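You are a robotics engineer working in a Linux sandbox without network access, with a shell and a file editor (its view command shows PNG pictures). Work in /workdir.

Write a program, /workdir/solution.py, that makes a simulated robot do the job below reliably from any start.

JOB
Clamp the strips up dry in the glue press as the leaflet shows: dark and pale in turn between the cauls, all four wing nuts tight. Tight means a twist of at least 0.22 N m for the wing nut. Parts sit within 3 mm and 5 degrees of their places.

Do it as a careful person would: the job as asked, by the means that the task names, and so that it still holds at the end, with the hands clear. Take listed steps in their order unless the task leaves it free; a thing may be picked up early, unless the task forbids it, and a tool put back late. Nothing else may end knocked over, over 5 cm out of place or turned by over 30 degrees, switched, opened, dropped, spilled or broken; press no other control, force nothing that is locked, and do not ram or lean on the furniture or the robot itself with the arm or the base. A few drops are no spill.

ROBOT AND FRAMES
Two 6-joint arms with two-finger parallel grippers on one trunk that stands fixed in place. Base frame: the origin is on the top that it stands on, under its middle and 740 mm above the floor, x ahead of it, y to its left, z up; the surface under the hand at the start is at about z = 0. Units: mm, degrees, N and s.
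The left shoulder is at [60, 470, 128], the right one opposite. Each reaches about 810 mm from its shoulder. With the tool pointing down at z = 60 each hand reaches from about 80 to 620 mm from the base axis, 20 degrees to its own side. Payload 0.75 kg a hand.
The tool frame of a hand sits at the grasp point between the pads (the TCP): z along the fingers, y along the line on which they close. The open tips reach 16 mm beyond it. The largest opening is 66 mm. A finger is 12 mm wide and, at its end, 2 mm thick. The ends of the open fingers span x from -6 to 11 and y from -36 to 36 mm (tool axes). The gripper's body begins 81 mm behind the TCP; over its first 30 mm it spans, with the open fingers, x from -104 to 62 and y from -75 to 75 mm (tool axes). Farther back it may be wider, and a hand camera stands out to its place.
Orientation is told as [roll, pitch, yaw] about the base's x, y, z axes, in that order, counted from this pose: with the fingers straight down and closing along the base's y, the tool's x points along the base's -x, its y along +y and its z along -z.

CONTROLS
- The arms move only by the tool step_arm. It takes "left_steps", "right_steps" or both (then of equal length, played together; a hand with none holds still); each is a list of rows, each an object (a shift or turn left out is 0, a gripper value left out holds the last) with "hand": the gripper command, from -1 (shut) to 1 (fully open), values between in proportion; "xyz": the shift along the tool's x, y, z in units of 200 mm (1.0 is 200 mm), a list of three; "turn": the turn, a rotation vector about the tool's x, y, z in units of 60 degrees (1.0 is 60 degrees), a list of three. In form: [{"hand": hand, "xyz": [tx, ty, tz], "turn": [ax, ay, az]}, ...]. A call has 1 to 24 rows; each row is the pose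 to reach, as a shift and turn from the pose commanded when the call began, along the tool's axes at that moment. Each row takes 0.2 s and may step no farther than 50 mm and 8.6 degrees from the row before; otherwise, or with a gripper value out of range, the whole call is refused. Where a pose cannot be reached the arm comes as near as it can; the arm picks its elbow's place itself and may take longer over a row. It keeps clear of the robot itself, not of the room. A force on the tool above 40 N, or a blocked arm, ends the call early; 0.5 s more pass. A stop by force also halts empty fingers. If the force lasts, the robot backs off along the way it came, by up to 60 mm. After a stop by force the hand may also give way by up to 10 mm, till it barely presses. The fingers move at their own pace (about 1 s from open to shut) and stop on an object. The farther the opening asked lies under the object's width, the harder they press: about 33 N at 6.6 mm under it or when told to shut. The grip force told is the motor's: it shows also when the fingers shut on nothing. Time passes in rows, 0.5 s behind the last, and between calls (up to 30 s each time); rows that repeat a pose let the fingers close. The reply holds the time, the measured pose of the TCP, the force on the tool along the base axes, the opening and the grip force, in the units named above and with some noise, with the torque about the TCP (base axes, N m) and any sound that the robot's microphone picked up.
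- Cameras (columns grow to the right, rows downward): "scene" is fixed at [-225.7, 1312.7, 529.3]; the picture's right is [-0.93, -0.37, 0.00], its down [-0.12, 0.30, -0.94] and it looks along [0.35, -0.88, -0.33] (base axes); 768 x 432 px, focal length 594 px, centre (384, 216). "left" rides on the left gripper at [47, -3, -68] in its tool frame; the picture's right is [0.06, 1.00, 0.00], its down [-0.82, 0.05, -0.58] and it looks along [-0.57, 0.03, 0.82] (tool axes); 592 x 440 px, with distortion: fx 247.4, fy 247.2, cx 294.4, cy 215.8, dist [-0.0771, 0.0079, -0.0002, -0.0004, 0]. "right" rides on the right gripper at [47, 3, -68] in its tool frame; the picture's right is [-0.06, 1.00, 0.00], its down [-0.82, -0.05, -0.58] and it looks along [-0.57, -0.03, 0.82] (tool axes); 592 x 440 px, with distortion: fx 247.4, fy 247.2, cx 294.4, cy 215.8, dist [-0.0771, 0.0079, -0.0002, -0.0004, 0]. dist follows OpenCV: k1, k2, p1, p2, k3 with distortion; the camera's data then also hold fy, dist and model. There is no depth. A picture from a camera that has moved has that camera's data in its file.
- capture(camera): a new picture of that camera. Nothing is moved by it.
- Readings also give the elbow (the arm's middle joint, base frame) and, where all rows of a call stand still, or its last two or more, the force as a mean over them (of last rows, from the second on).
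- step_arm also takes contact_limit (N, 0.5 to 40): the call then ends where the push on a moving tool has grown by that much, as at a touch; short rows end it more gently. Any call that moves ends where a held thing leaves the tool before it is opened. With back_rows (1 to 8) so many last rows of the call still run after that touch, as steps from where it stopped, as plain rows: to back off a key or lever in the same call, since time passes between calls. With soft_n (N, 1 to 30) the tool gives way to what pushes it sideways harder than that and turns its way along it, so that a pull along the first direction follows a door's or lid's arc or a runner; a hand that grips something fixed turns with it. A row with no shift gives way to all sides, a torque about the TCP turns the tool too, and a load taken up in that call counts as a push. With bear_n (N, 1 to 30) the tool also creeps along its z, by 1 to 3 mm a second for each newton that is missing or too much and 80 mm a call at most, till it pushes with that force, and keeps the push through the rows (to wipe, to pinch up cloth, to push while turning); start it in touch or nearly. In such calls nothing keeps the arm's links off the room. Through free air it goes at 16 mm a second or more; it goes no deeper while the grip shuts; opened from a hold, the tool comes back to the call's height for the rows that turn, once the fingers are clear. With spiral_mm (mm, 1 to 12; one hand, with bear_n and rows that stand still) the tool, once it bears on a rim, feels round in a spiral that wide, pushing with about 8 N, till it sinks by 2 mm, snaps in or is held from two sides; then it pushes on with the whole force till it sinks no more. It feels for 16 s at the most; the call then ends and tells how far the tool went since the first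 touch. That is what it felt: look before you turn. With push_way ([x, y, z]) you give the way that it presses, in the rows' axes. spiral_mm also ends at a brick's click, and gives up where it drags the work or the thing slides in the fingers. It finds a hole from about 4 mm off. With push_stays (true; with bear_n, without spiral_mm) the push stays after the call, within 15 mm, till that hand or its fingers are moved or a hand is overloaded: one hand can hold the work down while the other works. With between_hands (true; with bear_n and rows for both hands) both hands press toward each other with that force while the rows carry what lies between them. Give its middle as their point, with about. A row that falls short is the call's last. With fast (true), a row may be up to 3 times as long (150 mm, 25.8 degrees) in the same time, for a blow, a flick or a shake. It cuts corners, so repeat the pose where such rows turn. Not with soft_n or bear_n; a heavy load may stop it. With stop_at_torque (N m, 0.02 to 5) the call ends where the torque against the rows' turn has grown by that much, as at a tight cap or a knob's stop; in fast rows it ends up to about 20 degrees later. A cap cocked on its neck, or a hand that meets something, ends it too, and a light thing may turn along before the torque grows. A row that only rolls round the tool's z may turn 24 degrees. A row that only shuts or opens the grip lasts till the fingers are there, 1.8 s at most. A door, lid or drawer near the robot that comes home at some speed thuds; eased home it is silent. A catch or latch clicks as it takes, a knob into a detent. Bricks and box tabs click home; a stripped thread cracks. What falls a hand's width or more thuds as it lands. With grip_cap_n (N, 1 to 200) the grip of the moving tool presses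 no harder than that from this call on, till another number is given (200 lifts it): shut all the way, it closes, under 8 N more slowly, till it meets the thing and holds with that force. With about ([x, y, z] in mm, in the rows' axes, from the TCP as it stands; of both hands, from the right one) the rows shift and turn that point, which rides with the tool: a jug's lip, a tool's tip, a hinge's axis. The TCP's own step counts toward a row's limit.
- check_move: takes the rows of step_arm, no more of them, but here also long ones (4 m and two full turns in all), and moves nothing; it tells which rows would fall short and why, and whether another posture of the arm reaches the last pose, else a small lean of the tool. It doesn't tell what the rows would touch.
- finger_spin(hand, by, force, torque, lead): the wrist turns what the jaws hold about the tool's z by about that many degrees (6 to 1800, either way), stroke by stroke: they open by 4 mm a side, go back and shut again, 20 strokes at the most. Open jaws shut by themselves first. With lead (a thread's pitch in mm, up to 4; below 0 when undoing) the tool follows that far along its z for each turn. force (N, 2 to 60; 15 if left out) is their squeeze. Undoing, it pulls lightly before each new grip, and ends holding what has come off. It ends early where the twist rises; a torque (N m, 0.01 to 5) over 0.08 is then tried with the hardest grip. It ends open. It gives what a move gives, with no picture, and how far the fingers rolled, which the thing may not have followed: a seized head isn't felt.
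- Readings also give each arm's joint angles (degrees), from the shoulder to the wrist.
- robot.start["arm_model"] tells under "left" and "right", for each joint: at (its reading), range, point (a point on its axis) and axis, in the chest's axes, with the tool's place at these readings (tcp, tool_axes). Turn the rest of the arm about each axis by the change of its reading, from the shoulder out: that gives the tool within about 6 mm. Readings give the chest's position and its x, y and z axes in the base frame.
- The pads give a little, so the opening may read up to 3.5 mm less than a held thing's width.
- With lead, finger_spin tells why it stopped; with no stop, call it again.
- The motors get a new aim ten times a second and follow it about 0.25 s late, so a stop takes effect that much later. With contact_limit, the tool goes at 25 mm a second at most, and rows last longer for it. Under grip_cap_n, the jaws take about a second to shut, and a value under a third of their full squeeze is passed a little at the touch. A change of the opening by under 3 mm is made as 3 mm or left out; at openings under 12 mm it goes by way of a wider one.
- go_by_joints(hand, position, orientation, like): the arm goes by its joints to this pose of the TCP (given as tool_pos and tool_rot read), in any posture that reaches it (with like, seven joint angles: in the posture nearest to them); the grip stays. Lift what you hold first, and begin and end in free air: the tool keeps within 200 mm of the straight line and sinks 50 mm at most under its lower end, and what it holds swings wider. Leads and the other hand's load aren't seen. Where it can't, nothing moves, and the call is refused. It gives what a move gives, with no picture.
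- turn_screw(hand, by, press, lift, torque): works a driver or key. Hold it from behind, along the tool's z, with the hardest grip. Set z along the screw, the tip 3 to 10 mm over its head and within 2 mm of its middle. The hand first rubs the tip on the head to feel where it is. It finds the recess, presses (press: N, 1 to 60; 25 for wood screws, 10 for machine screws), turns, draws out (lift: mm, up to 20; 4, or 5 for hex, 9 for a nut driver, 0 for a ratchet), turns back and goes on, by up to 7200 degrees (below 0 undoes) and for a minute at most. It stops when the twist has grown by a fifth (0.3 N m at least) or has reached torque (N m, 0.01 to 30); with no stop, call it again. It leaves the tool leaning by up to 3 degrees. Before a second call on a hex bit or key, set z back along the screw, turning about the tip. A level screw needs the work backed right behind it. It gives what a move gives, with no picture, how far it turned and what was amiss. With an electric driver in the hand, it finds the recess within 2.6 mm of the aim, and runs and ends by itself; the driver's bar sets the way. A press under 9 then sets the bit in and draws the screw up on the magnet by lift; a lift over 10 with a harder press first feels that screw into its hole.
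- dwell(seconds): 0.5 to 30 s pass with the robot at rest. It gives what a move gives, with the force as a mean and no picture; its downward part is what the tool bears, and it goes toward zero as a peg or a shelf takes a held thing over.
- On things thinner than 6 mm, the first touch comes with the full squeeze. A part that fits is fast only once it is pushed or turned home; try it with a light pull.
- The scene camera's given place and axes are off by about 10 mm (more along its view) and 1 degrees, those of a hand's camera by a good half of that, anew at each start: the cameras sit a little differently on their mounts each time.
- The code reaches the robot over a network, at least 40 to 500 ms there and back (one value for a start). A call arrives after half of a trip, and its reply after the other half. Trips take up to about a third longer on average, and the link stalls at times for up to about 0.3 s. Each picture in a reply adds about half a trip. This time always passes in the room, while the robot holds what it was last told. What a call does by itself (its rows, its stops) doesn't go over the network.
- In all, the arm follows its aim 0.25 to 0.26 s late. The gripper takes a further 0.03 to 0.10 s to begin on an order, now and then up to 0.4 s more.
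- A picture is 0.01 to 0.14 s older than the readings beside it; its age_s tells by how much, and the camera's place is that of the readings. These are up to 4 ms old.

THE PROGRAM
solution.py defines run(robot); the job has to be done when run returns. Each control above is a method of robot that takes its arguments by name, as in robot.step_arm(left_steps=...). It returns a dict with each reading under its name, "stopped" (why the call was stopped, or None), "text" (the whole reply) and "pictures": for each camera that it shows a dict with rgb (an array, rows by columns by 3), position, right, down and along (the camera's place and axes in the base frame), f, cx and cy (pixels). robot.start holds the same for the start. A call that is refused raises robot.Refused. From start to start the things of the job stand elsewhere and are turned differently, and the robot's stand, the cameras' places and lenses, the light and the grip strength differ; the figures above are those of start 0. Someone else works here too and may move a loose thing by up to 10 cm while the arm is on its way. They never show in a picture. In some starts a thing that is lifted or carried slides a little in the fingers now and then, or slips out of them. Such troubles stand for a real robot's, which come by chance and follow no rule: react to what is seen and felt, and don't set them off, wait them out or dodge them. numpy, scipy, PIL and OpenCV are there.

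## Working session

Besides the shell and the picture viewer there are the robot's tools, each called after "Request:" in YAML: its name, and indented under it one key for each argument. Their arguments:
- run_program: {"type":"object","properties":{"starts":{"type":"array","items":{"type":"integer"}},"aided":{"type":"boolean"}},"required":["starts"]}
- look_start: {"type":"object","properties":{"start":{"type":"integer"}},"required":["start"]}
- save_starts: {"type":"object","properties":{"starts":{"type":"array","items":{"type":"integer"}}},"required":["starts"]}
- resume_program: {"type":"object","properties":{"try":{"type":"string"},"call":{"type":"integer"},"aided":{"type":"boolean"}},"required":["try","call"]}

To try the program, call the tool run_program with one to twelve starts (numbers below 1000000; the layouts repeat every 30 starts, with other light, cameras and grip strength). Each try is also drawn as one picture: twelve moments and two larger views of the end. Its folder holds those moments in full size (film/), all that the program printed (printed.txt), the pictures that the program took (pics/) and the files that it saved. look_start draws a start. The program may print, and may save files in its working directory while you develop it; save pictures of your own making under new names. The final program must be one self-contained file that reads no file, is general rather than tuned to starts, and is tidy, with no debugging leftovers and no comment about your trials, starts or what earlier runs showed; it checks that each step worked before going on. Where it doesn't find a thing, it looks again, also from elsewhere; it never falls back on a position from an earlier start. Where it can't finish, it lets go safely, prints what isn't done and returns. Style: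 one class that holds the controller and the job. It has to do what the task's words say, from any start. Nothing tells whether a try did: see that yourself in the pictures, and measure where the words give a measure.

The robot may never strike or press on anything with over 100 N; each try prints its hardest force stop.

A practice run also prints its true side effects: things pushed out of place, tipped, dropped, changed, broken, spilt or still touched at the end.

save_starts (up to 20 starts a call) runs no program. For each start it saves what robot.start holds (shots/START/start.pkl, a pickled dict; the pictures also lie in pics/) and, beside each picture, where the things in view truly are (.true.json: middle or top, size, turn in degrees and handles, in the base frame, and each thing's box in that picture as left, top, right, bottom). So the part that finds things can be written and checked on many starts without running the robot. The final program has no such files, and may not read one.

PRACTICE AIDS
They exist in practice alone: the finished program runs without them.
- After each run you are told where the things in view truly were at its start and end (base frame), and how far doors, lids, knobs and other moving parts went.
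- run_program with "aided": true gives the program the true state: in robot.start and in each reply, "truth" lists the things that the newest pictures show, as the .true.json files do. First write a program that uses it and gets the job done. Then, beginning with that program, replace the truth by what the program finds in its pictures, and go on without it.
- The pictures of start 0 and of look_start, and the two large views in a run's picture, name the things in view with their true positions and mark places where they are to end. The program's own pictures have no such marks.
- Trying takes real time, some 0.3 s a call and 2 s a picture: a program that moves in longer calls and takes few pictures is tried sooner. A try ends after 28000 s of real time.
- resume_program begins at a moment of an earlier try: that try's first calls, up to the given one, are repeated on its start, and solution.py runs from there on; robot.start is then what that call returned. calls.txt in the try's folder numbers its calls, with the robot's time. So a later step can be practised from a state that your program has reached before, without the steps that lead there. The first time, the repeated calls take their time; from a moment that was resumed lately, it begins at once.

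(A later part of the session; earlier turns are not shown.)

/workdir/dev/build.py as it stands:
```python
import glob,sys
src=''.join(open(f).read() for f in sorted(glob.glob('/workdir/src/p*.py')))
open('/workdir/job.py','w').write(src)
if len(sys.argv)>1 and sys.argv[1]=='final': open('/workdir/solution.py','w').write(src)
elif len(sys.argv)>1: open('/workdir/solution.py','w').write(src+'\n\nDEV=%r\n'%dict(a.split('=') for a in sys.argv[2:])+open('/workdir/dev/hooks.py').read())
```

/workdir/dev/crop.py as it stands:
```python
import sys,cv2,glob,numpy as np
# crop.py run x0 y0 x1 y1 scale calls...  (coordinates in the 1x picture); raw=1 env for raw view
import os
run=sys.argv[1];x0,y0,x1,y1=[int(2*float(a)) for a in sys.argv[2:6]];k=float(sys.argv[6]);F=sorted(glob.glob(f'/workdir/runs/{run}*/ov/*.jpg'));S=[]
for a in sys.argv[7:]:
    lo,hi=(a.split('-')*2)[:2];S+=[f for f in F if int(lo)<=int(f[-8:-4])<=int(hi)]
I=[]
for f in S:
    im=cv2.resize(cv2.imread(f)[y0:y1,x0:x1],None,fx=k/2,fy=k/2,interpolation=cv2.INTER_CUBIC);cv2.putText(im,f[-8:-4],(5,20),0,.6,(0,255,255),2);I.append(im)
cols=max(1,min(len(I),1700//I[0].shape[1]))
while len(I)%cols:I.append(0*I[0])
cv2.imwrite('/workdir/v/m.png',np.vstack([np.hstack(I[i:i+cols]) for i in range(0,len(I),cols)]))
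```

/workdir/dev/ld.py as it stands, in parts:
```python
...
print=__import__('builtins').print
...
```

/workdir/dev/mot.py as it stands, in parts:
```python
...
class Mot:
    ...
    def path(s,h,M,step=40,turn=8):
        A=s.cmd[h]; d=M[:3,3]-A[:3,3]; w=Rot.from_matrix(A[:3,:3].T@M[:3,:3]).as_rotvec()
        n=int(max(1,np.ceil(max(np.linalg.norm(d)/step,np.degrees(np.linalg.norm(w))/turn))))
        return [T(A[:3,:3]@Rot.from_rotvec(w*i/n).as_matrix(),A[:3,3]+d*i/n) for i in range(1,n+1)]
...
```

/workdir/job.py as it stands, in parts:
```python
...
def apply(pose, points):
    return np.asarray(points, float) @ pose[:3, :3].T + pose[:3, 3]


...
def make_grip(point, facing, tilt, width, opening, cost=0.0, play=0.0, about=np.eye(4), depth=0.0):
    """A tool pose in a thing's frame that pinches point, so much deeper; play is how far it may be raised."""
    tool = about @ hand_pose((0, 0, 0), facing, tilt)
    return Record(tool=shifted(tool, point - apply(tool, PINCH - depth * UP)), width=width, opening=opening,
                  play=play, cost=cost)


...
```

Request:
resume_program:
  try: "041_start8"
  call: 234

```text
start 8: the program ran to its end; ended at 486 s after 27 calls; force stops 0; side effects: none; picture: runs/043_start8/film.png
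truly, at the start (base frame, mm): green caul middle [258.0, 168.0, 6.0], turned -7.0 degrees; dark strip middle [238.0, 252.0, 5.0], turned 0.0 degrees; pale strip middle [252.0, -266.0, 5.0], turned -3.0 degrees; dark strip middle [158.0, 345.0, 5.0], turned 15.0 degrees; pale strip middle [288.0, -334.0, 5.0], turned 0.0 degrees; dark strip middle [367.0, 506.0, 5.0], turned 157.0 degrees; pale strip middle [325.0, -451.0, 5.0], turned 31.0 degrees; green caul middle [210.0, -180.0, 6.0], turned 7.0 degrees; cross batten middle [454.0, 312.0, 8.0], turned -57.0 degrees; cross batten middle [357.0, -2.0, 8.0], turned -98.0 degrees; guide pin middle [448.0, 140.0, 54.0], turned -90.0 degrees; guide pin middle [448.0, -140.0, 54.0], turned -90.0 degrees; wide washer middle [420.0, 93.0, 28.0], turned -90.0 degrees; wide washer middle [420.0, 31.0, 28.0], turned -90.0 degrees; wide washer middle [420.0, -31.0, 28.0], turned -90.0 degrees; wide washer middle [420.0, -93.0, 28.0], turned -90.0 degrees
truly, at the end (base frame, mm): green caul middle [258.0, 168.0, 6.0], turned -7.0 degrees; dark strip middle [244.0, 0.0, 45.0], turned -90.0 degrees; pale strip middle [243.0, -1.0, 55.0], turned 90.0 degrees; dark strip middle [158.0, 345.0, 5.0], turned 15.0 degrees; pale strip middle [288.0, -334.0, 5.0], turned 0.0 degrees; dark strip middle [244.0, 0.0, 65.0], turned 90.0 degrees; pale strip middle [325.0, -451.0, 5.0], turned 31.0 degrees; green caul middle [244.0, -1.0, 34.0], turned 90.0 degrees; cross batten middle [454.0, 312.0, 8.0], turned -57.0 degrees; cross batten middle [357.0, -2.0, 8.0], turned -98.0 degrees; guide pin middle [243.0, 88.0, 57.0], turned -56.0 degrees; guide pin middle [243.0, -88.0, 57.0], turned -123.0 degrees; wide washer middle [420.0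, 93.0, 28.0], turned -90.0 degrees; wide washer middle [420.0, 31.0, 28.0], turned -90.0 degrees; wide washer middle [420.0, -31.0, 28.0], turned -90.0 degrees; wide washer middle [420.0, -93.0, 28.0], turned -90.0 degrees
== stage 7 persist ['stack', 'dark strip', 60.0] call 234 wall 0 cpu 1
   [234] plan dark strip: none (0.7s)
   [234] plan dark strip: left cost 1.2 gap 4.8 fall 4 open 55 | at [378. 500.  17.] lean 0 q6 -28 str 325 -> at [244.  -9.  77.] lean 0 q6 -20 str 533 (0.3s)
   [238] see dark strip: ok 0.76 n224 twist [ 0.37 -0.87  0.13 -0.15 -0.32 -0.09]
   [240] see dark strip: ok 0.75 n243 twist [-0.55  0.01  0.21 -0.05 -0.06  0.02]
   [241] settle 1 -> 0.83 (tol 1.2) [0.8 0.3 2.7] [0.3 0.7 0.6]
   [244] settle 1 -> 0.45 (tol 0.8) [-0.9  0.2  0.2] [0.3 0.3 0.4]
   [245] grip 43.1 force 33.1
   [247] see dark strip held: ok 0.54*/0.54/0.54 n247 twist [ 0.66  0.33  0.46  0.02  0.1  -0.09]
   [250] see dark strip held: ok 0.72*/0.73/0.73 n247 twist [ 0.02 -0.27  0.19  0.21  0.01 -0.07]
   [251] settle 0 -> 1.33 (tol 1.5) [-1.  -0.5 -1.3]
   [252] see dark strip held: ok 0.69*/0.69/0.69 n245 twist [-0.03  0.    0.07  0.04 -0.05 -0.01]
   [254] settle 1 -> 0.35 (tol 0.8) [-1.1  0.1 -1.6] [-0.3 -0.2  0.1]
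   [256] see dark strip held: ok 0.71*/0.72/0.72 n246 twist [-0.07 -0.05 -0.1  -0.04  0.02  0.02]
   [256] poke True off [ 0.01  0.03 -4.45] lean 0.4
   [261] see dark strip: ok 0.68 n228 twist [ 0.77  0.11 -0.28  0.09  0.12  0.15]
   [261] see guide pin: ok 0.60 n30 twist [-0.01 -0.11 -0.07  0.06 -0.46  0.01]
   [261] see guide pin: ok 0.79 n31 twist [-0.08  0.03 -0.06  0.22 -0.96 -0.01]
   [261] see dark strip: ok 0.67 n230 twist [ 0.02 -0.06 -0.21  0.09  0.14  0.01]
   [261] seated dark strip [ 0.79  0.08 64.63] lean 0.4
end: stage 8 call 261 pics 7 wall 26 cpu 6
```

```bash
cd /workdir/dev; python3 build.py dev views=0
```

```text
(no output)
```

Request:
run_program:
  starts: [8,11,12,13,14,15]

```text
start 8: the program ran to its end; ended at 630 s after 343 calls; force stops 6, the hardest at 43 N; side effects: none; picture: runs/044_start8/film.png
truly, at the start (base frame, mm): green caul middle [258.0, 168.0, 6.0], turned -7.0 degrees; dark strip middle [238.0, 252.0, 5.0], turned 0.0 degrees; pale strip middle [252.0, -266.0, 5.0], turned -3.0 degrees; dark strip middle [158.0, 345.0, 5.0], turned 15.0 degrees; pale strip middle [288.0, -334.0, 5.0], turned 0.0 degrees; dark strip middle [367.0, 506.0, 5.0], turned 157.0 degrees; pale strip middle [325.0, -451.0, 5.0], turned 31.0 degrees; green caul middle [210.0, -180.0, 6.0], turned 7.0 degrees; cross batten middle [454.0, 312.0, 8.0], turned -57.0 degrees; cross batten middle [357.0, -2.0, 8.0], turned -98.0 degrees; guide pin middle [448.0, 140.0, 54.0], turned -90.0 degrees; guide pin middle [448.0, -140.0, 54.0], turned -90.0 degrees; wide washer middle [420.0, 93.0, 28.0], turned -90.0 degrees; wide washer middle [420.0, 31.0, 28.0], turned -90.0 degrees; wide washer middle [420.0, -31.0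, 28.0], turned -90.0 degrees; wide washer middle [420.0, -93.0, 28.0], turned -90.0 degrees
truly, at the end (base frame, mm): green caul middle [258.0, 168.0, 6.0], turned -7.0 degrees; dark strip middle [243.0, 0.0, 45.0], turned -90.0 degrees; pale strip middle [244.0, -1.0, 55.0], turned 90.0 degrees; dark strip middle [157.0, 325.0, 5.0], turned 15.0 degrees; pale strip middle [244.0, -1.0, 75.0], turned 90.0 degrees; dark strip middle [243.0, -1.0, 65.0], turned 90.0 degrees; pale strip middle [325.0, -451.0, 5.0], turned 31.0 degrees; green caul middle [244.0, -1.0, 34.0], turned 90.0 degrees; cross batten middle [454.0, 312.0, 8.0], turned -57.0 degrees; cross batten middle [357.0, -2.0, 8.0], turned -98.0 degrees; guide pin middle [243.0, 88.0, 57.0], turned -57.0 degrees; guide pin middle [243.0, -88.0, 57.0], turned -124.0 degrees; wide washer middle [420.0, 93.0, 28.0], turned -90.0 degrees; wide washer middle [420.0, 31.0, 28.0], turned -90.0 degrees; wide washer middle [420.0, -31.0, 28.0], turned -90.0 degrees; wide washer middle [420.0, -93.0, 28.0], turned -90.0 degrees
   [295] !! stopped in row 6 (left hand): the force on the tool passed its limit at 42 N (the readings are from after the  | []
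Trying again, as the left arm was stopped.
   [310] !! stopped in row 9 (left hand): the force on the tool passed its limit at 42 N (the readings are from after the  | []
Trying again, as the left arm was stopped.
   [317] !! stopped in row 6 (left hand): the force on the tool passed its limit at 40 N (the readings are from after the  | []
Trying again, as the left arm was stopped.
   [325] !! stopped in row 8 (left hand): the force on the tool passed its limit at 42 N (the readings are from after the  | []
Trying again, as the left arm was stopped.
   [332] !! stopped in row 6 (left hand): the force on the tool passed its limit at 40 N (the readings are from after the  | []
Trying again, as the left arm was stopped.
   [339] !! stopped in row 6 (left hand): the force on the tool passed its limit at 43 N (the readings are from after the  | []
Not done, as the left arm was stopped: stack of cauls and strips, cross battens, washers, wing nuts, tightening.
end: stage 9 call 343 pics 94 wall 404 cpu 86

start 11: the program ran to its end; ended at 2435 s after 1194 calls; force stops 0; side effects: none; picture: runs/044_start11/film.png
truly, at the start (base frame, mm): green caul middle [325.0, 89.0, 6.0], turned 1.0 degrees; dark strip middle [361.0, 165.0, 5.0], turned 177.0 degrees; pale strip middle [263.0, -349.0, 5.0], turned 10.0 degrees; dark strip middle [393.0, 255.0, 5.0], turned -10.0 degrees; pale strip middle [288.0, -434.0, 5.0], turned 0.0 degrees; dark strip middle [247.0, 358.0, 5.0], turned -6.0 degrees; pale strip middle [314.0, -579.0, 5.0], turned -23.0 degrees; green caul middle [235.0, -258.0, 6.0], turned -8.0 degrees; cross batten middle [337.0, -60.0, 8.0], turned -90.0 degrees; cross batten middle [483.0, -429.0, 8.0], turned -128.0 degrees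; guide pin middle [448.0, 40.0, 54.0], turned -90.0 degrees; guide pin middle [448.0, -240.0, 54.0], turned -90.0 degrees; wide washer middle [420.0, -7.0, 28.0], turned -90.0 degrees; wide washer middle [420.0, -69.0, 28.0], turned -90.0 degrees; wide washer middle [420.0, -131.0, 28.0], turned -90.0 degrees; wide washer middle [420.0, -193.0, 28.0], turned -90.0 degrees
truly, at the end (base frame, mm): green caul middle [243.0, -99.0, 34.0], turned -90.0 degrees; dark strip middle [244.0, -99.0, 45.0], turned 90.0 degrees; pale strip middle [242.0, -99.0, 54.0], turned 90.0 degrees; dark strip middle [243.0, -99.0, 64.0], turned -90.0 degrees; pale strip middle [242.0, -99.0, 74.0], turned 90.0 degrees; dark strip middle [242.0, -99.0, 84.0], turned -90.0 degrees; pale strip middle [242.0, -100.0, 94.0], turned 90.0 degrees; green caul middle [242.0, -100.0, 105.0], turned 90.0 degrees; cross batten middle [243.0, -164.0, 119.0], turned 179.0 degrees; cross batten middle [244.0, -36.0, 119.0], turned -180.0 degrees; wide washer middle [201.0, -36.0, 128.0], turned -159.0 degrees; wide washer middle [284.0, -36.0, 128.0], turned -157.0 degrees; wide washer middle [285.0, -164.0, 128.0], turned -159.0 degrees; wide washer middle [201.0, -164.0, 128.0], turned -159.0 degrees; wing nut middle [285.0, -36.0, 141.0], turned -30.0 degrees; wing nut middle [201.0, -36.0, 141.0], turned -31.0 degrees
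Trying again, as the guide pin does not go in.
found guide pin 210 moved [-29.58   0.06 -45.45] lean 90 placed False
>> twists [np.float64(0.37), np.float64(0.52), np.float64(0.4), np.float64(0.42)] z [np.float64(130.1), np.float64(129.2), np.float64(129.7), np.float64(128.9)]
Done: the strips are clamped up and all four wing nuts are tight.
end: stage 23 call 1194 pics 292 wall 1597 cpu 438

start 12: the program ran to its end; ended at 2160 s after 1148 calls; force stops 0; side effects: none; picture: runs/044_start12/film.png
truly, at the start (base frame, mm): green caul middle [260.0, 57.0, 6.0], turned 13.0 degrees; dark strip middle [343.0, 169.0, 5.0], turned -3.0 degrees; pale strip middle [308.0, -354.0, 5.0], turned 7.0 degrees; dark strip middle [363.0, 245.0, 5.0], turned 2.0 degrees; pale strip middle [343.0, -481.0, 5.0], turned -4.0 degrees; dark strip middle [280.0, 312.0, 5.0], turned 2.0 degrees; pale strip middle [375.0, -596.0, 5.0], turned -164.0 degrees; green caul middle [210.0, -277.0, 6.0], turned 2.0 degrees; cross batten middle [396.0, -100.0, 8.0], turned -99.0 degrees; cross batten middle [504.0, -323.0, 8.0], turned -111.0 degrees; guide pin middle [503.0, 60.0, 54.0], turned -89.0 degrees; guide pin middle [506.0, -220.0, 54.0], turned -89.0 degrees; wide washer middle [475.0, 13.0, 28.0], turned -89.0 degrees; wide washer middle [476.0, -49.0, 28.0], turned -89.0 degrees; wide washer middle [477.0, -111.0, 28.0], turned -89.0 degrees; wide washer middle [478.0, -173.0, 28.0], turned -89.0 degrees
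truly, at the end (base frame, mm): green caul middle [293.0, -100.0, 105.0], turned 90.0 degrees; dark strip middle [293.0, -100.0, 45.0], turned -90.0 degrees; pale strip middle [294.0, -99.0, 54.0], turned 90.0 degrees; dark strip middle [294.0, -99.0, 64.0], turned -90.0 degrees; pale strip middle [294.0, -99.0, 74.0], turned 90.0 degrees; dark strip middle [293.0, -99.0, 84.0], turned -90.0 degrees; pale strip middle [293.0, -100.0, 94.0], turned -90.0 degrees; green caul middle [294.0, -100.0, 34.0], turned 90.0 degrees; cross batten middle [293.0, -163.0, 119.0], turned 180.0 degrees; cross batten middle [293.0, -35.0, 119.0], turned 180.0 degrees; guide pin middle [293.0, -12.0, 57.0], turned 147.0 degrees; guide pin middle [293.0, -188.0, 57.0], turned -101.0 degrees; wide washer middle [334.0, -35.0, 128.0], turned -157.0 degrees; wide washer middle [251.0, -36.0, 128.0], turned -158.0 degrees; wide washer middle [334.0, -164.0, 128.0], turned -155.0 degrees; wide washer middle [251.0, -163.0, 128.0], turned 158.0 degrees
   [990] !! stopped in row 11 (right hand): the held thing left the tool; the commanded pose is now the measured one | []
>> twists [np.float64(0.47), np.float64(0.44), np.float64(0.43), np.float64(0.37)] z [np.float64(129.8), np.float64(129.1), np.float64(129.4), np.float64(129.1)]
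Done: the strips are clamped up and all four wing nuts are tight.
end: stage 23 call 1148 pics 257 wall 1368 cpu 277

start 13: the program ran to its end; ended at 506 s after 285 calls; force stops 0; side effects: none; picture: runs/044_start13/film.png
truly, at the start (base frame, mm): green caul middle [169.0, 89.0, 6.0], turned 0.0 degrees; dark strip middle [244.0, 158.0, 5.0], turned 2.0 degrees; pale strip middle [280.0, -357.0, 5.0], turned 4.0 degrees; dark strip middle [182.0, 267.0, 5.0], turned 8.0 degrees; pale strip middle [363.0, -464.0, 5.0], turned 10.0 degrees; dark strip middle [424.0, 313.0, 5.0], turned -174.0 degrees; pale strip middle [263.0, -576.0, 5.0], turned 162.0 degrees; green caul middle [264.0, -287.0, 6.0], turned -2.0 degrees; cross batten middle [331.0, 12.0, 8.0], turned -86.0 degrees; cross batten middle [338.0, -146.0, 8.0], turned -109.0 degrees; guide pin middle [448.0, 40.0, 54.0], turned -90.0 degrees; guide pin middle [448.0, -240.0, 54.0], turned -90.0 degrees; wide washer middle [420.0, -7.0, 28.0], turned -90.0 degrees; wide washer middle [420.0, -69.0, 28.0], turned -90.0 degrees; wide washer middle [420.0, -131.0, 28.0], turned -90.0 degrees; wide washer middle [420.0, -193.0, 28.0], turned -90.0 degrees
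truly, at the end (base frame, mm): green caul middle [169.0, 89.0, 6.0], turned 0.0 degrees; dark strip middle [244.0, 160.0, 5.0], turned 3.0 degrees; pale strip middle [280.0, -357.0, 5.0], turned 4.0 degrees; dark strip middle [182.0, 267.0, 5.0], turned 8.0 degrees; pale strip middle [363.0, -464.0, 5.0], turned 10.0 degrees; dark strip middle [424.0, 313.0, 5.0], turned -174.0 degrees; pale strip middle [263.0, -576.0, 5.0], turned 162.0 degrees; green caul middle [243.0, -100.0, 34.0], turned 90.0 degrees; cross batten middle [331.0, 12.0, 8.0], turned -86.0 degrees; cross batten middle [338.0, -146.0, 8.0], turned -109.0 degrees; guide pin middle [243.0, -12.0, 57.0], turned -57.0 degrees; guide pin middle [243.0, -189.0, 57.0], turned -102.0 degrees; wide washer middle [420.0, -7.0, 28.0], turned -90.0 degrees; wide washer middle [420.0, -69.0, 28.0], turned -90.0 degrees; wide washer middle [420.0, -131.0, 28.0], turned -90.0 degrees; wide washer middle [420.0, -193.0, 28.0], turned -90.0 degrees
Trying again, as a pose is out of reach.
Trying again, as a pose is out of reach.
Trying again, as a pose is out of reach.
Trying again, as a pose is out of reach.
Trying again, as a pose is out of reach.
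Not done, as a pose is out of reach: stack of cauls and strips, cross battens, washers, wing nuts, tightening.
end: stage 5 call 285 pics 83 wall 311 cpu 65

start 14: the program ran to its end; ended at 2457 s after 1065 calls; force stops 0; side effects: none; picture: runs/044_start14/film.png
truly, at the start (base frame, mm): green caul middle [322.0, 186.0, 6.0], turned 0.0 degrees; dark strip middle [211.0, 251.0, 5.0], turned -2.0 degrees; pale strip middle [288.0, -260.0, 5.0], turned 0.0 degrees; dark strip middle [308.0, 327.0, 5.0], turned 0.0 degrees; pale strip middle [308.0, -328.0, 5.0], turned 0.0 degrees; dark strip middle [321.0, 445.0, 5.0], turned -30.0 degrees; pale strip middle [323.0, -461.0, 5.0], turned 136.0 degrees; green caul middle [253.0, -197.0, 6.0], turned 1.0 degrees; cross batten middle [348.0, 62.0, 8.0], turned -92.0 degrees; cross batten middle [353.0, -74.0, 8.0], turned -90.0 degrees; guide pin middle [449.0, 109.0, 54.0], turned -90.0 degrees; guide pin middle [451.0, -171.0, 54.0], turned -90.0 degrees; wide washer middle [421.0, 62.0, 28.0], turned -90.0 degrees; wide washer middle [422.0, 0.0, 28.0], turned -90.0 degrees; wide washer middle [422.0, -62.0, 28.0], turned -90.0 degrees; wide washer middle [423.0, -124.0, 28.0], turned -90.0 degrees
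truly, at the end (base frame, mm): green caul middle [243.0, 0.0, 105.0], turned -90.0 degrees; dark strip middle [244.0, -1.0, 45.0], turned -90.0 degrees; pale strip middle [244.0, -1.0, 54.0], turned 90.0 degrees; dark strip middle [243.0, -1.0, 64.0], turned -90.0 degrees; pale strip middle [243.0, -1.0, 74.0], turned 90.0 degrees; dark strip middle [242.0, 0.0, 84.0], turned -90.0 degrees; pale strip middle [242.0, 0.0, 94.0], turned -90.0 degrees; green caul middle [244.0, 0.0, 34.0], turned 90.0 degrees; cross batten middle [243.0, 65.0, 119.0], turned -180.0 degrees; cross batten middle [243.0, -64.0, 119.0], turned 180.0 degrees; guide pin middle [243.0, 88.0, 57.0], turned -57.0 degrees; wide washer middle [201.0, 64.0, 128.0], turned -29.0 degrees; wide washer middle [284.0, 64.0, 128.0], turned -22.0 degrees; wide washer middle [284.0, -64.0, 128.0], turned -152.0 degrees; wing nut middle [201.0, 64.0, 141.0], turned 29.0 degrees; wing nut middle [285.0, 64.0, 141.0], turned 27.0 degrees
>> twists [np.float64(0.36), np.float64(0.42), np.float64(0.44), np.float64(0.49)] z [np.float64(130.5), np.float64(130.1), np.float64(129.8), np.float64(128.8)]
Done: the strips are clamped up and all four wing nuts are tight.
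end: stage 23 call 1065 pics 240 wall 1402 cpu 339

start 15: the program ran to its end; ended at 2464 s after 1103 calls; force stops 0; side effects: none; picture: runs/044_start15/film.png
truly, at the start (base frame, mm): green caul middle [288.0, 136.0, 6.0], turned 0.0 degrees; dark strip middle [276.0, 207.0, 5.0], turned 5.0 degrees; pale strip middle [324.0, -319.0, 5.0], turned -1.0 degrees; dark strip middle [296.0, 294.0, 5.0], turned -1.0 degrees; pale strip middle [318.0, -409.0, 5.0], turned 3.0 degrees; dark strip middle [367.0, 391.0, 5.0], turned 8.0 degrees; pale strip middle [365.0, -486.0, 5.0], turned 0.0 degrees; green caul middle [285.0, -225.0, 6.0], turned 1.0 degrees; cross batten middle [341.0, 15.0, 8.0], turned -81.0 degrees; cross batten middle [344.0, -128.0, 8.0], turned -88.0 degrees; guide pin middle [448.0, 90.0, 54.0], turned -90.0 degrees; guide pin middle [448.0, -190.0, 54.0], turned -90.0 degrees; wide washer middle [420.0, 43.0, 28.0], turned -90.0 degrees; wide washer middle [420.0, -19.0, 28.0], turned -90.0 degrees; wide washer middle [420.0, -81.0, 28.0], turned -90.0 degrees; wide washer middle [420.0, -143.0, 28.0], turned -90.0 degrees
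truly, at the end (base frame, mm): green caul middle [244.0, -48.0, 105.0], turned 90.0 degrees; dark strip middle [244.0, -50.0, 45.0], turned -90.0 degrees; pale strip middle [244.0, -50.0, 54.0], turned 90.0 degrees; dark strip middle [243.0, -50.0, 64.0], turned -90.0 degrees; pale strip middle [244.0, -50.0, 74.0], turned 90.0 degrees; dark strip middle [244.0, -50.0, 84.0], turned -90.0 degrees; pale strip middle [243.0, -49.0, 94.0], turned 90.0 degrees; green caul middle [244.0, -50.0, 34.0], turned 90.0 degrees; cross batten middle [243.0, 15.0, 119.0], turned 180.0 degrees; cross batten middle [243.0, -115.0, 119.0], turned 0.0 degrees; guide pin middle [243.0, 38.0, 57.0], turned 34.0 degrees; wide washer middle [201.0, 14.0, 128.0], turned -29.0 degrees; wide washer middle [284.0, 14.0, 128.0], turned -157.0 degrees; wide washer middle [284.0, -114.0, 128.0], turned 159.0 degrees; wide washer middle [201.0, -114.0, 128.0], turned 152.0 degrees; wing nut middle [285.0, -114.0, 141.0], turned -49.0 degrees
>> twists [np.float64(0.5), np.float64(0.36), np.float64(0.39), np.float64(0.4)] z [np.float64(129.6), np.float64(129.3), np.float64(129.3), np.float64(129.8)]
Done: the strips are clamped up and all four wing nuts are tight.
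end: stage 23 call 1103 pics 250 wall 1440 cpu 281
```

```bash
cd /workdir/runs; grep -v "identify" 044_start8/log.txt | sed -n '/stage 9/,$p' | cut -c1-230 | grep -v "plan dark strip: none" | head -34; echo; grep -v "identify\|settle" 044_start13/log.txt | sed -n '/stage 5/,$p' | cut -c1-230 | head -24
```

```text
== stage 9 persist ['stack', 'dark strip', 80.0] call 289 wall 356 cpu 73
   [289] plan dark strip: left cost 6.5 gap 4.8 fall 20.0 open 55 | at [171. 314.  16.] lean 30 q6 32 str 248 -> at [244.   4.  96.] lean 30 q6 140 str 431 (0.6s)
   [289] plan dark strip: left cost 1.0 gap 8.4 fall 0.0 open 40 | at [164. 334.  23.] lean 20 q6 -11 str 247 -> at [164. 304.  23.] lean 20 q6 -8 str 273 (0.1s)
   [293] see dark strip: ok 0.81 n243 twist [-0.05 -0.48  0.9   0.42 -0.22  0.04]
   [295] !! stopped in row 6 (left hand): the force on the tool passed its limit at 42 N (the readings are from after the  | []
Trying again, as the left arm was stopped.
   [295] recover
   [297] plan dark strip: left cost 6.3 gap 4.8 fall 20.0 open 55 | at [171. 313.  16.] lean 30 q6 32 str 249 -> at [244.   4.  96.] lean 30 q6 140 str 431 (0.7s)
   [297] plan dark strip: left cost 3.5 gap 8.0 fall 0.0 open 40 | at [164. 332.  22.] lean 30 q6 -8 str 275 -> at [164. 302.  22.] lean 30 q6 -6 str 301 (0.1s)
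   [300] see dark strip: ok 0.81 n229 twist [ 0.63 -0.37  0.32 -0.1   0.02 -0.01]
   [305] see dark strip: ok 0.82 n220 twist [ 3.59  6.76 -0.11 -0.17 -0.24  0.04]
   [305] plan dark strip: left cost 5.2 gap 4.8 fall 16.0 open 55 | at [190. 318.  17.] lean 15 q6 44 str 237 -> at [244.  19.  96.] lean 15 q6 153 str 466 (0.7s)
   [305] plan dark strip: left cost 2.8 gap 8.0 fall 0.0 open 40 | at [169. 317.  22.] lean 30 q6 -7 str 288 -> at [169. 302.  22.] lean 30 q6 -6 str 302 (0.1s)
   [307] see dark strip: ok 0.82 n229 twist [ 0.06  0.25  0.22 -0.08  0.03  0.03]
   [310] !! stopped in row 9 (left hand): the force on the tool passed its limit at 42 N (the readings are from after the  | []
Trying again, as the left arm was stopped.
   [310] recover
   [312] plan dark strip: left cost 5.2 gap 4.8 fall 16.0 open 55 | at [190. 318.  17.] lean 15 q6 44 str 237 -> at [244.  19.  96.] lean 15 q6 153 str 466 (0.7s)
   [312] plan dark strip: left cost 4.6 gap 9.3 fall 0.0 open 4 | at [175. 324.  23.] lean 30 q6 18 str 276 -> at [175. 309.  23.] lean 30 q6 20 str 286 (0.1s)
   [315] see dark strip: ok 0.82 n180 twist [-4.26 -0.38 -1.16 -0.1  -0.25 -0.04]
   [317] !! stopped in row 6 (left hand): the force on the tool passed its limit at 40 N (the readings are from after the  | []
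Trying again, as the left arm was stopped.
   [317] recover
   [319] plan dark strip: left cost 6.4 gap 4.8 fall 20.0 open 55 | at [171. 314.  16.] lean 29 q6 32 str 247 -> at [244.   4.  96.] lean 30 q6 140 str 431 (0.7s)
   [319] plan dark strip: left cost 5.6 gap 8.8 fall 0.0 open 4 | at [160. 317.  23.] lean 30 q6 -19 str 267 -> at [160. 302.  23.] lean 30 q6 -19 str 281 (0.1s)
   [322] see dark strip: ok 0.83 n205 twist [ 1.55  0.03  0.2  -0.02  0.59  0.15]
   [325] !! stopped in row 8 (left hand): the force on the tool passed its limit at 42 N (the readings are from after the  | []
Trying again, as the left arm was stopped.
   [325] recover
   [327] plan dark strip: left cost 6.4 gap 4.8 fall 20.0 open 55 | at [173. 314.  16.] lean 30 q6 32 str 249 -> at [244.   4.  96.] lean 30 q6 140 str 431 (0.8s)
   [327] plan dark strip: left cost 5.6 gap 11.2 fall 0.0 open 4 | at [191. 330.  27.] lean 0 q6 4 str 211 -> at [191. 315.  27.] lean 0 q6 7 str 222 (0.1s)
   [330] see dark strip: ok 0.79 n272 twist [-0.29  0.6   0.29  1.22  0.02 -0.04]
   [332] !! stopped in row 6 (left hand): the force on the tool passed its limit at 40 N (the readings are from after the  | []
Trying again, as the left arm was stopped.

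== stage 5 persist ['stack', 'dark strip', 40.0] call 155 wall 213 cpu 49
   [155] plan dark strip: left cost 2.9 gap 4.8 fall 4 open 55 | at [248. 159.  19.] lean 15 q6 84 str 350 -> at [ 245. -101.   59.] lean 15 q6 -20 str 564 (0.4s)
   [158] see dark strip: ok 0.83 n196 twist [ 0.5  -0.16 -0.53  0.   -0.1  -0.06]
   [160] see dark strip: ok 0.75 n208 twist [ 0.03 -0.    0.14  0.05  0.01 -0.01]
   [165] grip 43.2 force 23.9
   [167] see dark strip held: ok 0.44*/0.44/0.44 n208 twist [0.12 0.32 0.09 0.21 0.04 0.1 ]
Trying again, as a pose is out of reach.
   [167] recover
   [169] grip 43.2 force 23.6
   [172] see dark strip held: ok 0.47*/0.48/0.47 n207 twist [ 0.01 -0.01  0.01 -0.03 -0.05  0.  ]
   [178] see dark strip: ok 0.82 n199 twist [ 0.55  0.25 -0.16  0.   -0.01  0.15]
   [178] plan dark strip: left cost 2.5 gap 4.8 fall 4 open 55 | at [249. 159.  19.] lean 15 q6 84 str 351 -> at [ 245. -101.   59.] lean 15 q6 -20 str 564 (0.4s)
   [180] see dark strip: ok 0.82 n195 twist [ 0.06 -0.   -0.16  0.03  0.05 -0.03]
   [182] see dark strip: ok 0.76 n206 twist [-0.1  -0.24  0.45  0.03 -0.01  0.01]
   [186] grip 43.2 force 23.9
   [188] see dark strip held: ok 0.45*/0.45/0.46 n208 twist [ 0.09 -0.09  0.02  0.18 -0.05  0.05]
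Trying again, as a pose is out of reach.
   [188] recover
   [190] grip 43.2 force 23.8
   [193] see dark strip held: ok 0.43*/0.43/0.42 n208 twist [ 0.04 -0.02 -0.01  0.1  -0.    0.01]
   [199] see dark strip: ok 0.82 n200 twist [0.56 0.03 0.02 0.03 0.04 0.09]
   [199] plan dark strip: left cost 2.5 gap 4.8 fall 4 open 55 | at [249. 159.  19.] lean 15 q6 84 str 351 -> at [ 245. -101.   59.] lean 15 q6 -20 str 564 (0.4s)
   [201] see dark strip: ok 0.82 n195 twist [-0.21 -0.22 -0.17  0.01 -0.02 -0.  ]
   [203] see dark strip: ok 0.75 n207 twist [-0.06  0.02  0.08  0.01 -0.03 -0.03]
```

```bash
cd /workdir/runs; grep -v "identify\|settle" 044_start11/log.txt | sed -n '/stage 2 /,/stage 4/p' | cut -c1-200 | grep -v "see guide pin held" | head -60
```

```text
== stage 2 persist ['set_pin', (0, 88)] call 68 wall 142 cpu 32
   [68] plan guide pin: left cost 2.4 gap 30.0 fall 0.0 open 26 | at [442.  40.  95.] lean 20 q6 -121 str 556 -> at [238. -16.  98.] lean 20 q6 -70 str 558 (0.5s)
   [73] see guide pin: ok 0.67 n45 twist [ 0.34  0.04  0.13  0.14 -0.43 -0.01]
   [75] see guide pin: ok 0.62 n56 twist [ 0.08  0.25  0.28  0.14 -0.03  0.01]
   [81] grip 8.4 force 33.1
   [97] poke False off [ 0.76 -0.35 -2.9 ] lean 0.3
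   [113] poke False off [ 0.22 -0.35 -3.3 ] lean 0.5
   [129] poke False off [ 2.52 -2.55 -3.42] lean 1.3
   [145] poke False off [ 0.54 -0.53 -5.59] lean 0.8
   [169] poke False off [ 0.79 -0.91 -6.21] lean 1.0
   [187] poke False off [ 2.61 -2.04 -5.72] lean 1.1
Trying again, as the guide pin does not go in.
   [188] recover
   [190] grip 8.7 force 32.5
   [200] see guide pin: NO 0.07 n32 twist [-0.17 -0.36 -0.07  7.11  0.99  0.02]
   [200] find_again guide pin [350.   430.    51.03]
found guide pin 210 moved [-29.58   0.06 -45.45] lean 90 placed False
   [210] plan guide pin: right cost 0.6 gap 30.0 fall 0.0 open 26 | at [ 452. -238.   97.] lean 0 q6 1 str 487 -> at [248. -12. 100.] lean 0 q6 68 str 526 (1.1s)
   [214] see guide pin: ok 0.77 n51 twist [ 0.62 -0.34 -1.02 -0.27 -0.25  0.1 ]
   [216] see guide pin: ok 0.76 n66 twist [-0.23 -0.04 -0.77 -0.03  0.57 -0.03]
   [224] grip 8.7 force 33.7
   [235] poke True off [-0.06  0.09 -8.68] lean 0.1
   [240] see guide pin: ok 0.70 n43 twist [ 0.94 -0.34 -0.05 -0.29 -0.58  0.06]
   [240] see guide pin: ok 0.69 n43 twist [ 0.22 -0.16 -0.28 -0.2  -0.11  0.02]
   [240] seated guide pin [ 0.63 87.88 57.22] lean 0.8
== stage 3 persist ['set_pin', (0, -88)] call 240 wall 336 cpu 82
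   [240] plan guide pin: left cost 7.0 gap 4.8 fall 0.0 open 26 | at [352. 457.  15.] lean 35 q6 25 str 388 -> at [ 242. -177.   99.] lean 55 q6 -56 str 527 (0.1s)
   [244] see guide pin: ok 0.85 n128 twist [-0.16  0.94 -0.55 -0.08  0.09  0.05]
   [246] see guide pin: ok 0.86 n151 twist [-0.02  0.11 -0.38 -0.17  0.18  0.02]
   [253] grip 8.7 force 33.3
   [267] poke True off [ -0.44   0.54 -11.34] lean 0.2
   [274] see guide pin: ok 0.70 n42 twist [ 0.04  0.02 -0.02  0.04 -0.15  0.  ]
   [274] see guide pin: ok 0.71 n45 twist [ 0.66 -0.25 -0.05  0.26  0.28 -0.01]
   [274] see guide pin: ok 0.70 n42 twist [-0.05 -0.01 -0.28  0.07  0.05 -0.  ]
   [274] seated guide pin [ -0.01 -88.12  57.22] lean 0.2
== stage 4 persist ['stack', 'green caul', 28.0] call 274 wall 369 cpu 89
```

```bash
cd /workdir/dev; grep -v "identify" ../runs/044_start11/log.txt | sed -n '/stage 2 /,/stage 4/p' | cut -c1-200 | sed -n '5,42p'; python3 crop.py 044_start11 170 60 430 330 1.25 83 85 88 92 94 96 97 141 143 145
```

```text
   [76] settle 1 -> 0.79 (tol 1.2) [0.  0.1 3.3] [-0.4  0.6 -0.9]
   [80] settle 2 -> 0.40 (tol 0.8) [-1.  -1.1  0.7] [-0.4 -1.1  1. ] [ 0.  -0.4 -0.4]
   [81] grip 8.4 force 33.1
   [83] see guide pin held: ok 0.57*/0.59/0.58 n73 twist [ 0.06 -0.32 -0.79  0.37 -0.23  0.  ]
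   [85] see guide pin held: ok 0.57*/0.58/0.57 n75 twist [ 0.07  0.21 -0.19  0.33  0.02  0.03]
   [87] settle 1 -> 1.03 (tol 1.5) [-1.  -0.1  2.5] [ 0.4 -0.2  1.5]
   [88] see guide pin held: ok 0.52*/0.53/0.54 n74 twist [ 0.03  0.06 -0.13  0.1  -0.01 -0.  ]
   [89] settle 0 -> 0.75 (tol 0.8) [ 0.  -0.1 -1.7]
   [91] see guide pin held: ok 0.54*/0.59/0.60 n74 twist [ 0.13  0.09 -0.09  0.15  0.01  0.08]
   [93] see guide pin held: ok 0.55*/0.58/0.58 n75 twist [ 0.11  0.07 -0.11  0.1  -0.03 -0.02]
   [95] see guide pin held: ok 0.47/0.56*/0.57 n76 twist [ 0.19  0.07 -0.69  1.35  0.34  0.03]
   [97] see guide pin held: ok 0.53*/0.56/0.56 n75 twist [-0.08  0.05 -0.06  0.2   0.17  0.05]
   [97] poke False off [ 0.76 -0.35 -2.9 ] lean 0.3
   [100] see guide pin held: ok 0.55*/0.60/0.60 n75 twist [-0.06  0.19  0.13  0.11  0.09  0.03]
   [101] settle 0 -> 1.11 (tol 1.5) [-0.   0.4  2.5]
   [102] see guide pin held: ok 0.59*/0.59/0.59 n75 twist [-0.09  0.18  0.03  0.2   0.09  0.01]
   [103] settle 0 -> 0.35 (tol 0.8) [0.  0.2 0.4]
   [105] see guide pin held: ok 0.55*/0.58/0.60 n75 twist [-0.04  0.06 -0.05 -0.01 -0.03 -0.07]
   [107] see guide pin held: ok 0.53*/0.56/0.55 n75 twist [ 0.02  0.03 -0.01 -0.02 -0.06 -0.13]
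   [109] see guide pin held: ok 0.50*/0.55/0.56 n75 twist [0.1  0.03 0.01 0.06 0.06 0.13]
   [111] see guide pin held: ok 0.49/0.56*/0.56 n75 twist [-0.15  0.19 -0.18  1.25  1.11 -0.07]
   [113] see guide pin held: ok 0.56*/0.70/0.70 n76 twist [-0.06 -0.   -0.01  0.31  0.23  0.11]
   [113] poke False off [ 0.22 -0.35 -3.3 ] lean 0.5
   [116] see guide pin held: ok 0.52*/0.70/0.71 n77 twist [-0.04  0.24  0.27 -0.13 -0.04 -0.06]
   [117] settle 0 -> 1.21 (tol 1.5) [-0.6  0.5 -1.7]
   [118] see guide pin held: ok 0.54*/0.57/0.54 n76 twist [-0.02  0.18  0.01  0.08 -0.13 -0.16]
   [119] settle 0 -> 0.74 (tol 0.8) [-0.4  0.   1.5]
   [121] see guide pin held: ok 0.48*/0.63/0.54 n76 twist [-0.06  0.09 -0.03 -0.06 -0.03 -0.11]
   [123] see guide pin held: ok 0.52*/0.67/0.68 n76 twist [ 0.    0.11 -0.04 -0.03 -0.05 -0.09]
   [125] see guide pin held: ok 0.50*/0.65/0.68 n76 twist [ 0.08  0.05 -0.02  0.01  0.06  0.05]
   [127] see guide pin held: ok 0.47*/0.66/0.67 n76 twist [0.14 0.02 0.03 0.02 0.04 0.01]
   [129] see guide pin held: ok 0.50*/0.56/0.70 n76 twist [ 0.16  0.03  0.03 -0.01  0.03  0.03]
   [129] poke False off [ 2.52 -2.55 -3.42] lean 1.3
   [132] see guide pin held: ok 0.48*/0.63/0.57 n77 twist [ 0.07  0.16 -0.02  0.    0.03  0.04]
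   [133] settle 0 -> 1.10 (tol 1.5) [ 0.9  0.2 -0.6]
   [134] see guide pin held: ok 0.53*/0.60/0.60 n77 twist [ 0.05  0.17 -0.02 -0.    0.08  0.1 ]
   [135] settle 0 -> 0.74 (tol 0.8) [ 0.3  0.5 -0.6]
   [137] see guide pin held: ok 0.51/0.61*/0.57 n72 twist [ 0.01  0.07 -0.48 -0.61  0.66 -0.06]
```

View /workdir/v/m.png

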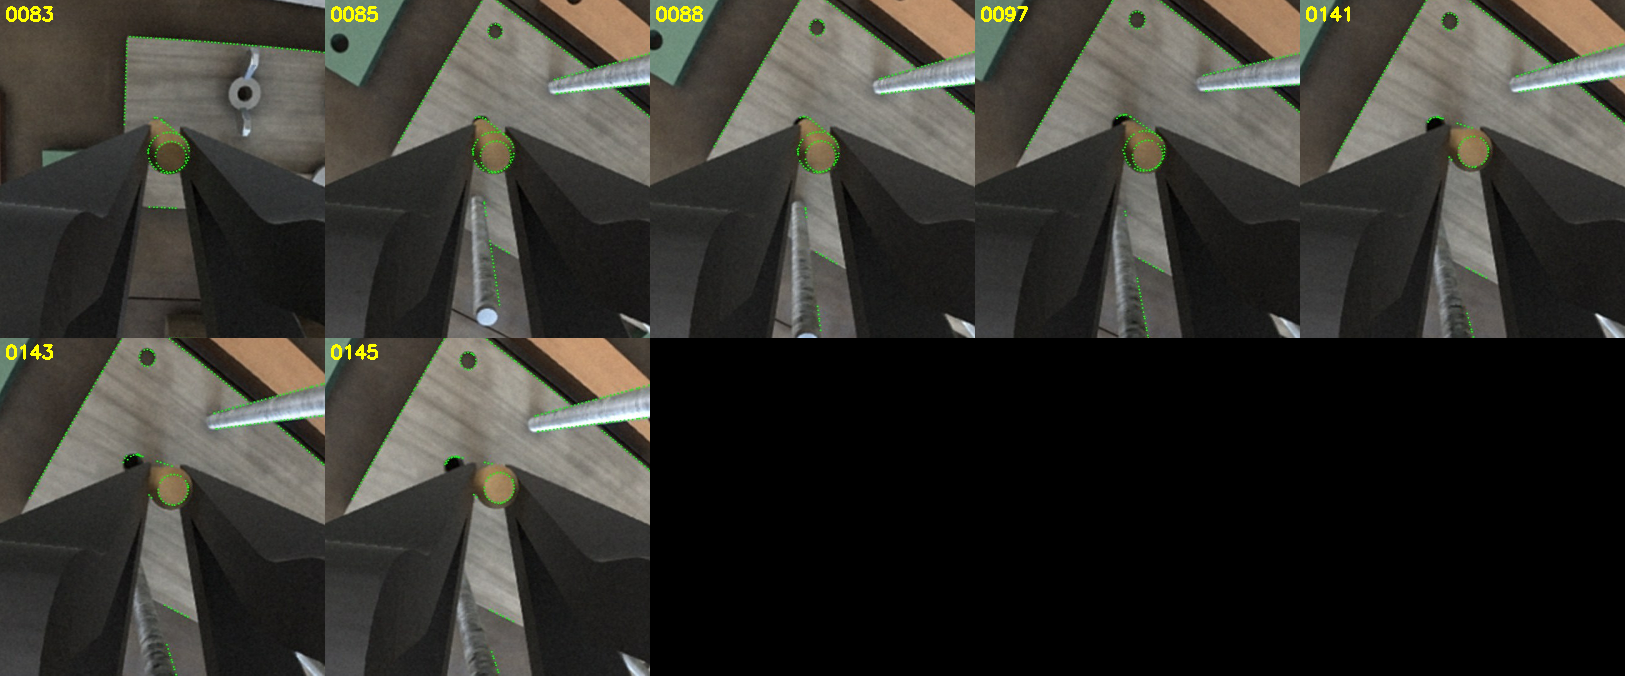

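```bash
cd /workdir/dev; cat > /tmp/b.py <<'EOF'
import sys; sys.path.insert(0,'/workdir/dev')
from ld import *
for tilt in (*range(-40,41,10),55):
    g=make_grip((0,0,31),0,tilt,10,26)
    print(tilt, apply(g.tool,(47,0,-68)))
EOF
python3 /tmp/b.py; grep -h "plan guide pin" ../runs/04[014]_start*/log.txt | cut -c1-170; grep -c "poke False" ../runs/04[014]_start*/log.txt
```

```text
-40 [ 18.48   0.   119.92]
-30 [  2.76   0.   121.78]
-20 [-13.05   0.   120.88]
-10 [-28.45   0.   117.25]
0 [-43.   0. 111.]
10 [-56.24   0.   102.32]
20 [-67.77   0.    91.47]
30 [-77.24   0.    78.78]
40 [-84.36   0.    64.64]
55 [-90.2    0.    41.66]
   [67] plan guide pin: left cost 2.4 gap 30.0 fall 0.0 open 26 | at [497.  93.  95.] lean 20 q6 120 str 558 -> at [284.  31.  98.] lean 20 q6 -78 str 526 (0.5s)
   [102] plan guide pin: right cost 0.2 gap 30.0 fall 0.0 open 26 | at [ 498. -193.   97.] lean 0 q6 4 str 547 -> at [ 293. -140.  100.] lean 0 q6 41 str 441 (0.7s)
   [69] plan guide pin: right cost 3.3 gap 28.9 fall 0.0 open 26 | at [486. -14.  93.] lean 30 q6 -153 str 551 -> at [295. -20.  97.] lean 30 q6 78 str 535 (0.3s)
   [98] plan guide pin: right cost 0.1 gap 30.0 fall 0.0 open 26 | at [ 498. -287.   97.] lean 0 q6 -6 str 509 -> at [ 289. -189.  100.] lean 0 q6 37 str 405 (0.7s)
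   [67] plan guide pin: left cost 0.6 gap 30.0 fall 0.0 open 26 | at [457. 128.  97.] lean 0 q6 3 str 551 -> at [246.  85. 100.] lean 0 q6 56 str 461 (1.0s)
   [98] plan guide pin: right cost 0.5 gap 28.4 fall 0.0 open 26 | at [ 463. -147.   97.] lean 0 q6 6 str 544 -> at [247. -88. 100.] lean 0 q6 46 str 460 (0.7s)
   [67] plan guide pin: left cost 2.1 gap 30.0 fall 0.0 open 26 | at [498.  91.  98.] lean 10 q6 -3 str 569 -> at [293.  37. 101.] lean 10 q6 4 str 488 (0.5s)
   [97] plan guide pin: right cost 0.3 gap 30.0 fall 0.0 open 26 | at [ 503. -185.   97.] lean 0 q6 2 str 556 -> at [ 297. -136.  100.] lean 0 q6 38 str 447 (0.7s)
   [65] plan guide pin: left cost 1.4 gap 30.0 fall 0.0 open 26 | at [496. 140.  96.] lean 10 q6 -105 str 560 -> at [300.  87. 100.] lean 10 q6 26 str 511 (0.8s)
   [96] plan guide pin: right cost 1.6 gap 30.0 fall 0.0 open 26 | at [ 514. -135.   98.] lean 10 q6 2 str 557 -> at [297. -86. 101.] lean 10 q6 63 str 467 (0.6s)
   [67] plan guide pin: left cost 2.1 gap 30.0 fall 0.0 open 26 | at [500.  92.  98.] lean 10 q6 -3 str 569 -> at [294.  37. 101.] lean 10 q6 4 str 488 (0.6s)
   [102] plan guide pin: right cost 0.3 gap 30.0 fall 0.0 open 26 | at [ 504. -185.   97.] lean 0 q6 2 str 556 -> at [ 298. -135.  100.] lean 0 q6 39 str 447 (0.8s)
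   [66] plan guide pin: left cost 1.4 gap 30.0 fall 0.0 open 26 | at [491. 134.  96.] lean 10 q6 108 str 559 -> at [287.  84. 100.] lean 10 q6 25 str 507 (0.8s)
   [102] plan guide pin: right cost 1.2 gap 30.0 fall 0.0 open 26 | at [ 497. -157.   96.] lean 10 q6 103 str 555 -> at [287. -85. 100.] lean 10 q6 25 str 508 (0.8s)
   [68] plan guide pin: left cost 0.5 gap 30.0 fall 0.0 open 26 | at [402.  86.  97.] lean 0 q6 3 str 542 -> at [197.  36. 100.] lean 0 q6 57 str 488 (1.1s)
   [95] plan guide pin: right cost 0.2 gap 26.8 fall 0.0 open 26 | at [ 403. -187.   96.] lean 10 q6 -3 str 509 -> at [ 198. -135.  100.] lean 10 q6 34 str 426 (1.1s)
   [67] plan guide pin: left cost 0.5 gap 30.0 fall 0.0 open 26 | at [455. 130.  97.] lean 0 q6 -3 str 543 -> at [250.  81. 100.] lean 0 q6 50 str 463 (0.9s)
   [99] plan guide pin: right cost 0.5 gap 30.0 fall 0.0 open 26 | at [ 453. -144.   97.] lean 0 q6 -7 str 539 -> at [249. -93. 100.] lean 0 q6 46 str 456 (0.9s)
   [66] plan guide pin: left cost 0.5 gap 30.0 fall 0.0 open 26 | at [453. 160.  97.] lean 0 q6 -7 str 526 -> at [245.  86. 100.] lean 0 q6 49 str 458 (1.0s)
   [99] plan guide pin: right cost 0.7 gap 30.0 fall 0.0 open 26 | at [ 455. -114.   97.] lean 0 q6 -4 str 559 -> at [244. -87. 100.] lean 0 q6 48 str 458 (0.9s)
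   [68] plan guide pin: left cost 2.4 gap 30.0 fall 0.0 open 26 | at [442.  40.  95.] lean 20 q6 -121 str 556 -> at [238. -16.  98.] lean 20 q6 -70 str 558 (0.5s)
   [210] plan guide pin: right cost 0.6 gap 30.0 fall 0.0 open 26 | at [ 452. -238.   97.] lean 0 q6 1 str 487 -> at [248. -12. 100.] lean 0 q6 68 str 526 (1.1s)
   [240] plan guide pin: left cost 7.0 gap 4.8 fall 0.0 open 26 | at [352. 457.  15.] lean 35 q6 25 str 388 -> at [ 242. -177.   99.] lean 55 q6 -56 str 527 (0.1s)
   [69] plan guide pin: left cost 3.4 gap 30.0 fall 0.0 open 26 | at [495.  58.  93.] lean 30 q6 -115 str 552 -> at [298.  -6.  97.] lean 30 q6 106 str 508 (0.5s)
   [106] plan guide pin: right cost 0.1 gap 30.0 fall 0.0 open 26 | at [ 511. -220.   97.] lean 0 q6 -1 str 541 -> at [ 296. -188.  101.] lean 0 q6 36 str 406 (0.9s)
   [69] plan guide pin: left cost 2.2 gap 30.0 fall 0.0 open 26 | at [443.  39.  95.] lean 20 q6 -121 str 554 -> at [239. -17.  98.] lean 20 q6 -70 str 555 (0.5s)
   [100] plan guide pin: right cost 0.2 gap 30.0 fall 0.0 open 26 | at [ 454. -239.   97.] lean 0 q6 0 str 487 -> at [ 249. -187.  100.] lean 0 q6 41 str 380 (1.2s)
   [66] plan guide pin: left cost 0.8 gap 30.0 fall 0.0 open 26 | at [453. 106.  97.] lean 0 q6 -5 str 562 -> at [248.  86. 100.] lean 0 q6 46 str 460 (0.8s)
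   [97] plan guide pin: right cost 0.5 gap 30.0 fall 0.0 open 26 | at [ 455. -169.   97.] lean 0 q6 5 str 525 -> at [246. -86. 100.] lean 0 q6 47 str 460 (0.9s)
   [67] plan guide pin: left cost 1.3 gap 30.0 fall 0.0 open 26 | at [442.  81.  96.] lean 10 q6 -99 str 557 -> at [247.  31. 100.] lean 10 q6 34 str 529 (1.0s)
   [99] plan guide pin: right cost 0.2 gap 30.0 fall 0.0 open 26 | at [ 448. -194.   97.] lean 0 q6 5 str 504 -> at [ 242. -141.  100.] lean 0 q6 45 str 412 (0.9s)
   [67] plan guide pin: left cost 0.5 gap 30.0 fall 0.0 open 26 | at [455. 131.  97.] lean 0 q6 -3 str 543 -> at [250.  81. 100.] lean 0 q6 50 str 463 (1.0s)
   [98] plan guide pin: right cost 0.5 gap 30.0 fall 0.0 open 26 | at [ 453. -144.   97.] lean 0 q6 -7 str 539 -> at [248. -92. 100.] lean 0 q6 46 str 456 (0.9s)
../runs/040_start1/log.txt:0
../runs/040_start2/log.txt:0
../runs/040_start4/log.txt:0
../runs/040_start5/log.txt:0
../runs/041_start10/log.txt:1
../runs/041_start5/log.txt:0
../runs/041_start6/log.txt:1
../runs/041_start7/log.txt:0
../runs/041_start8/log.txt:1
../runs/041_start9/log.txt:3
../runs/044_start11/log.txt:6
../runs/044_start12/log.txt:2
../runs/044_start13/log.txt:0
../runs/044_start14/log.txt:0
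../runs/044_start15/log.txt:0
../runs/044_start8/log.txt:1
```

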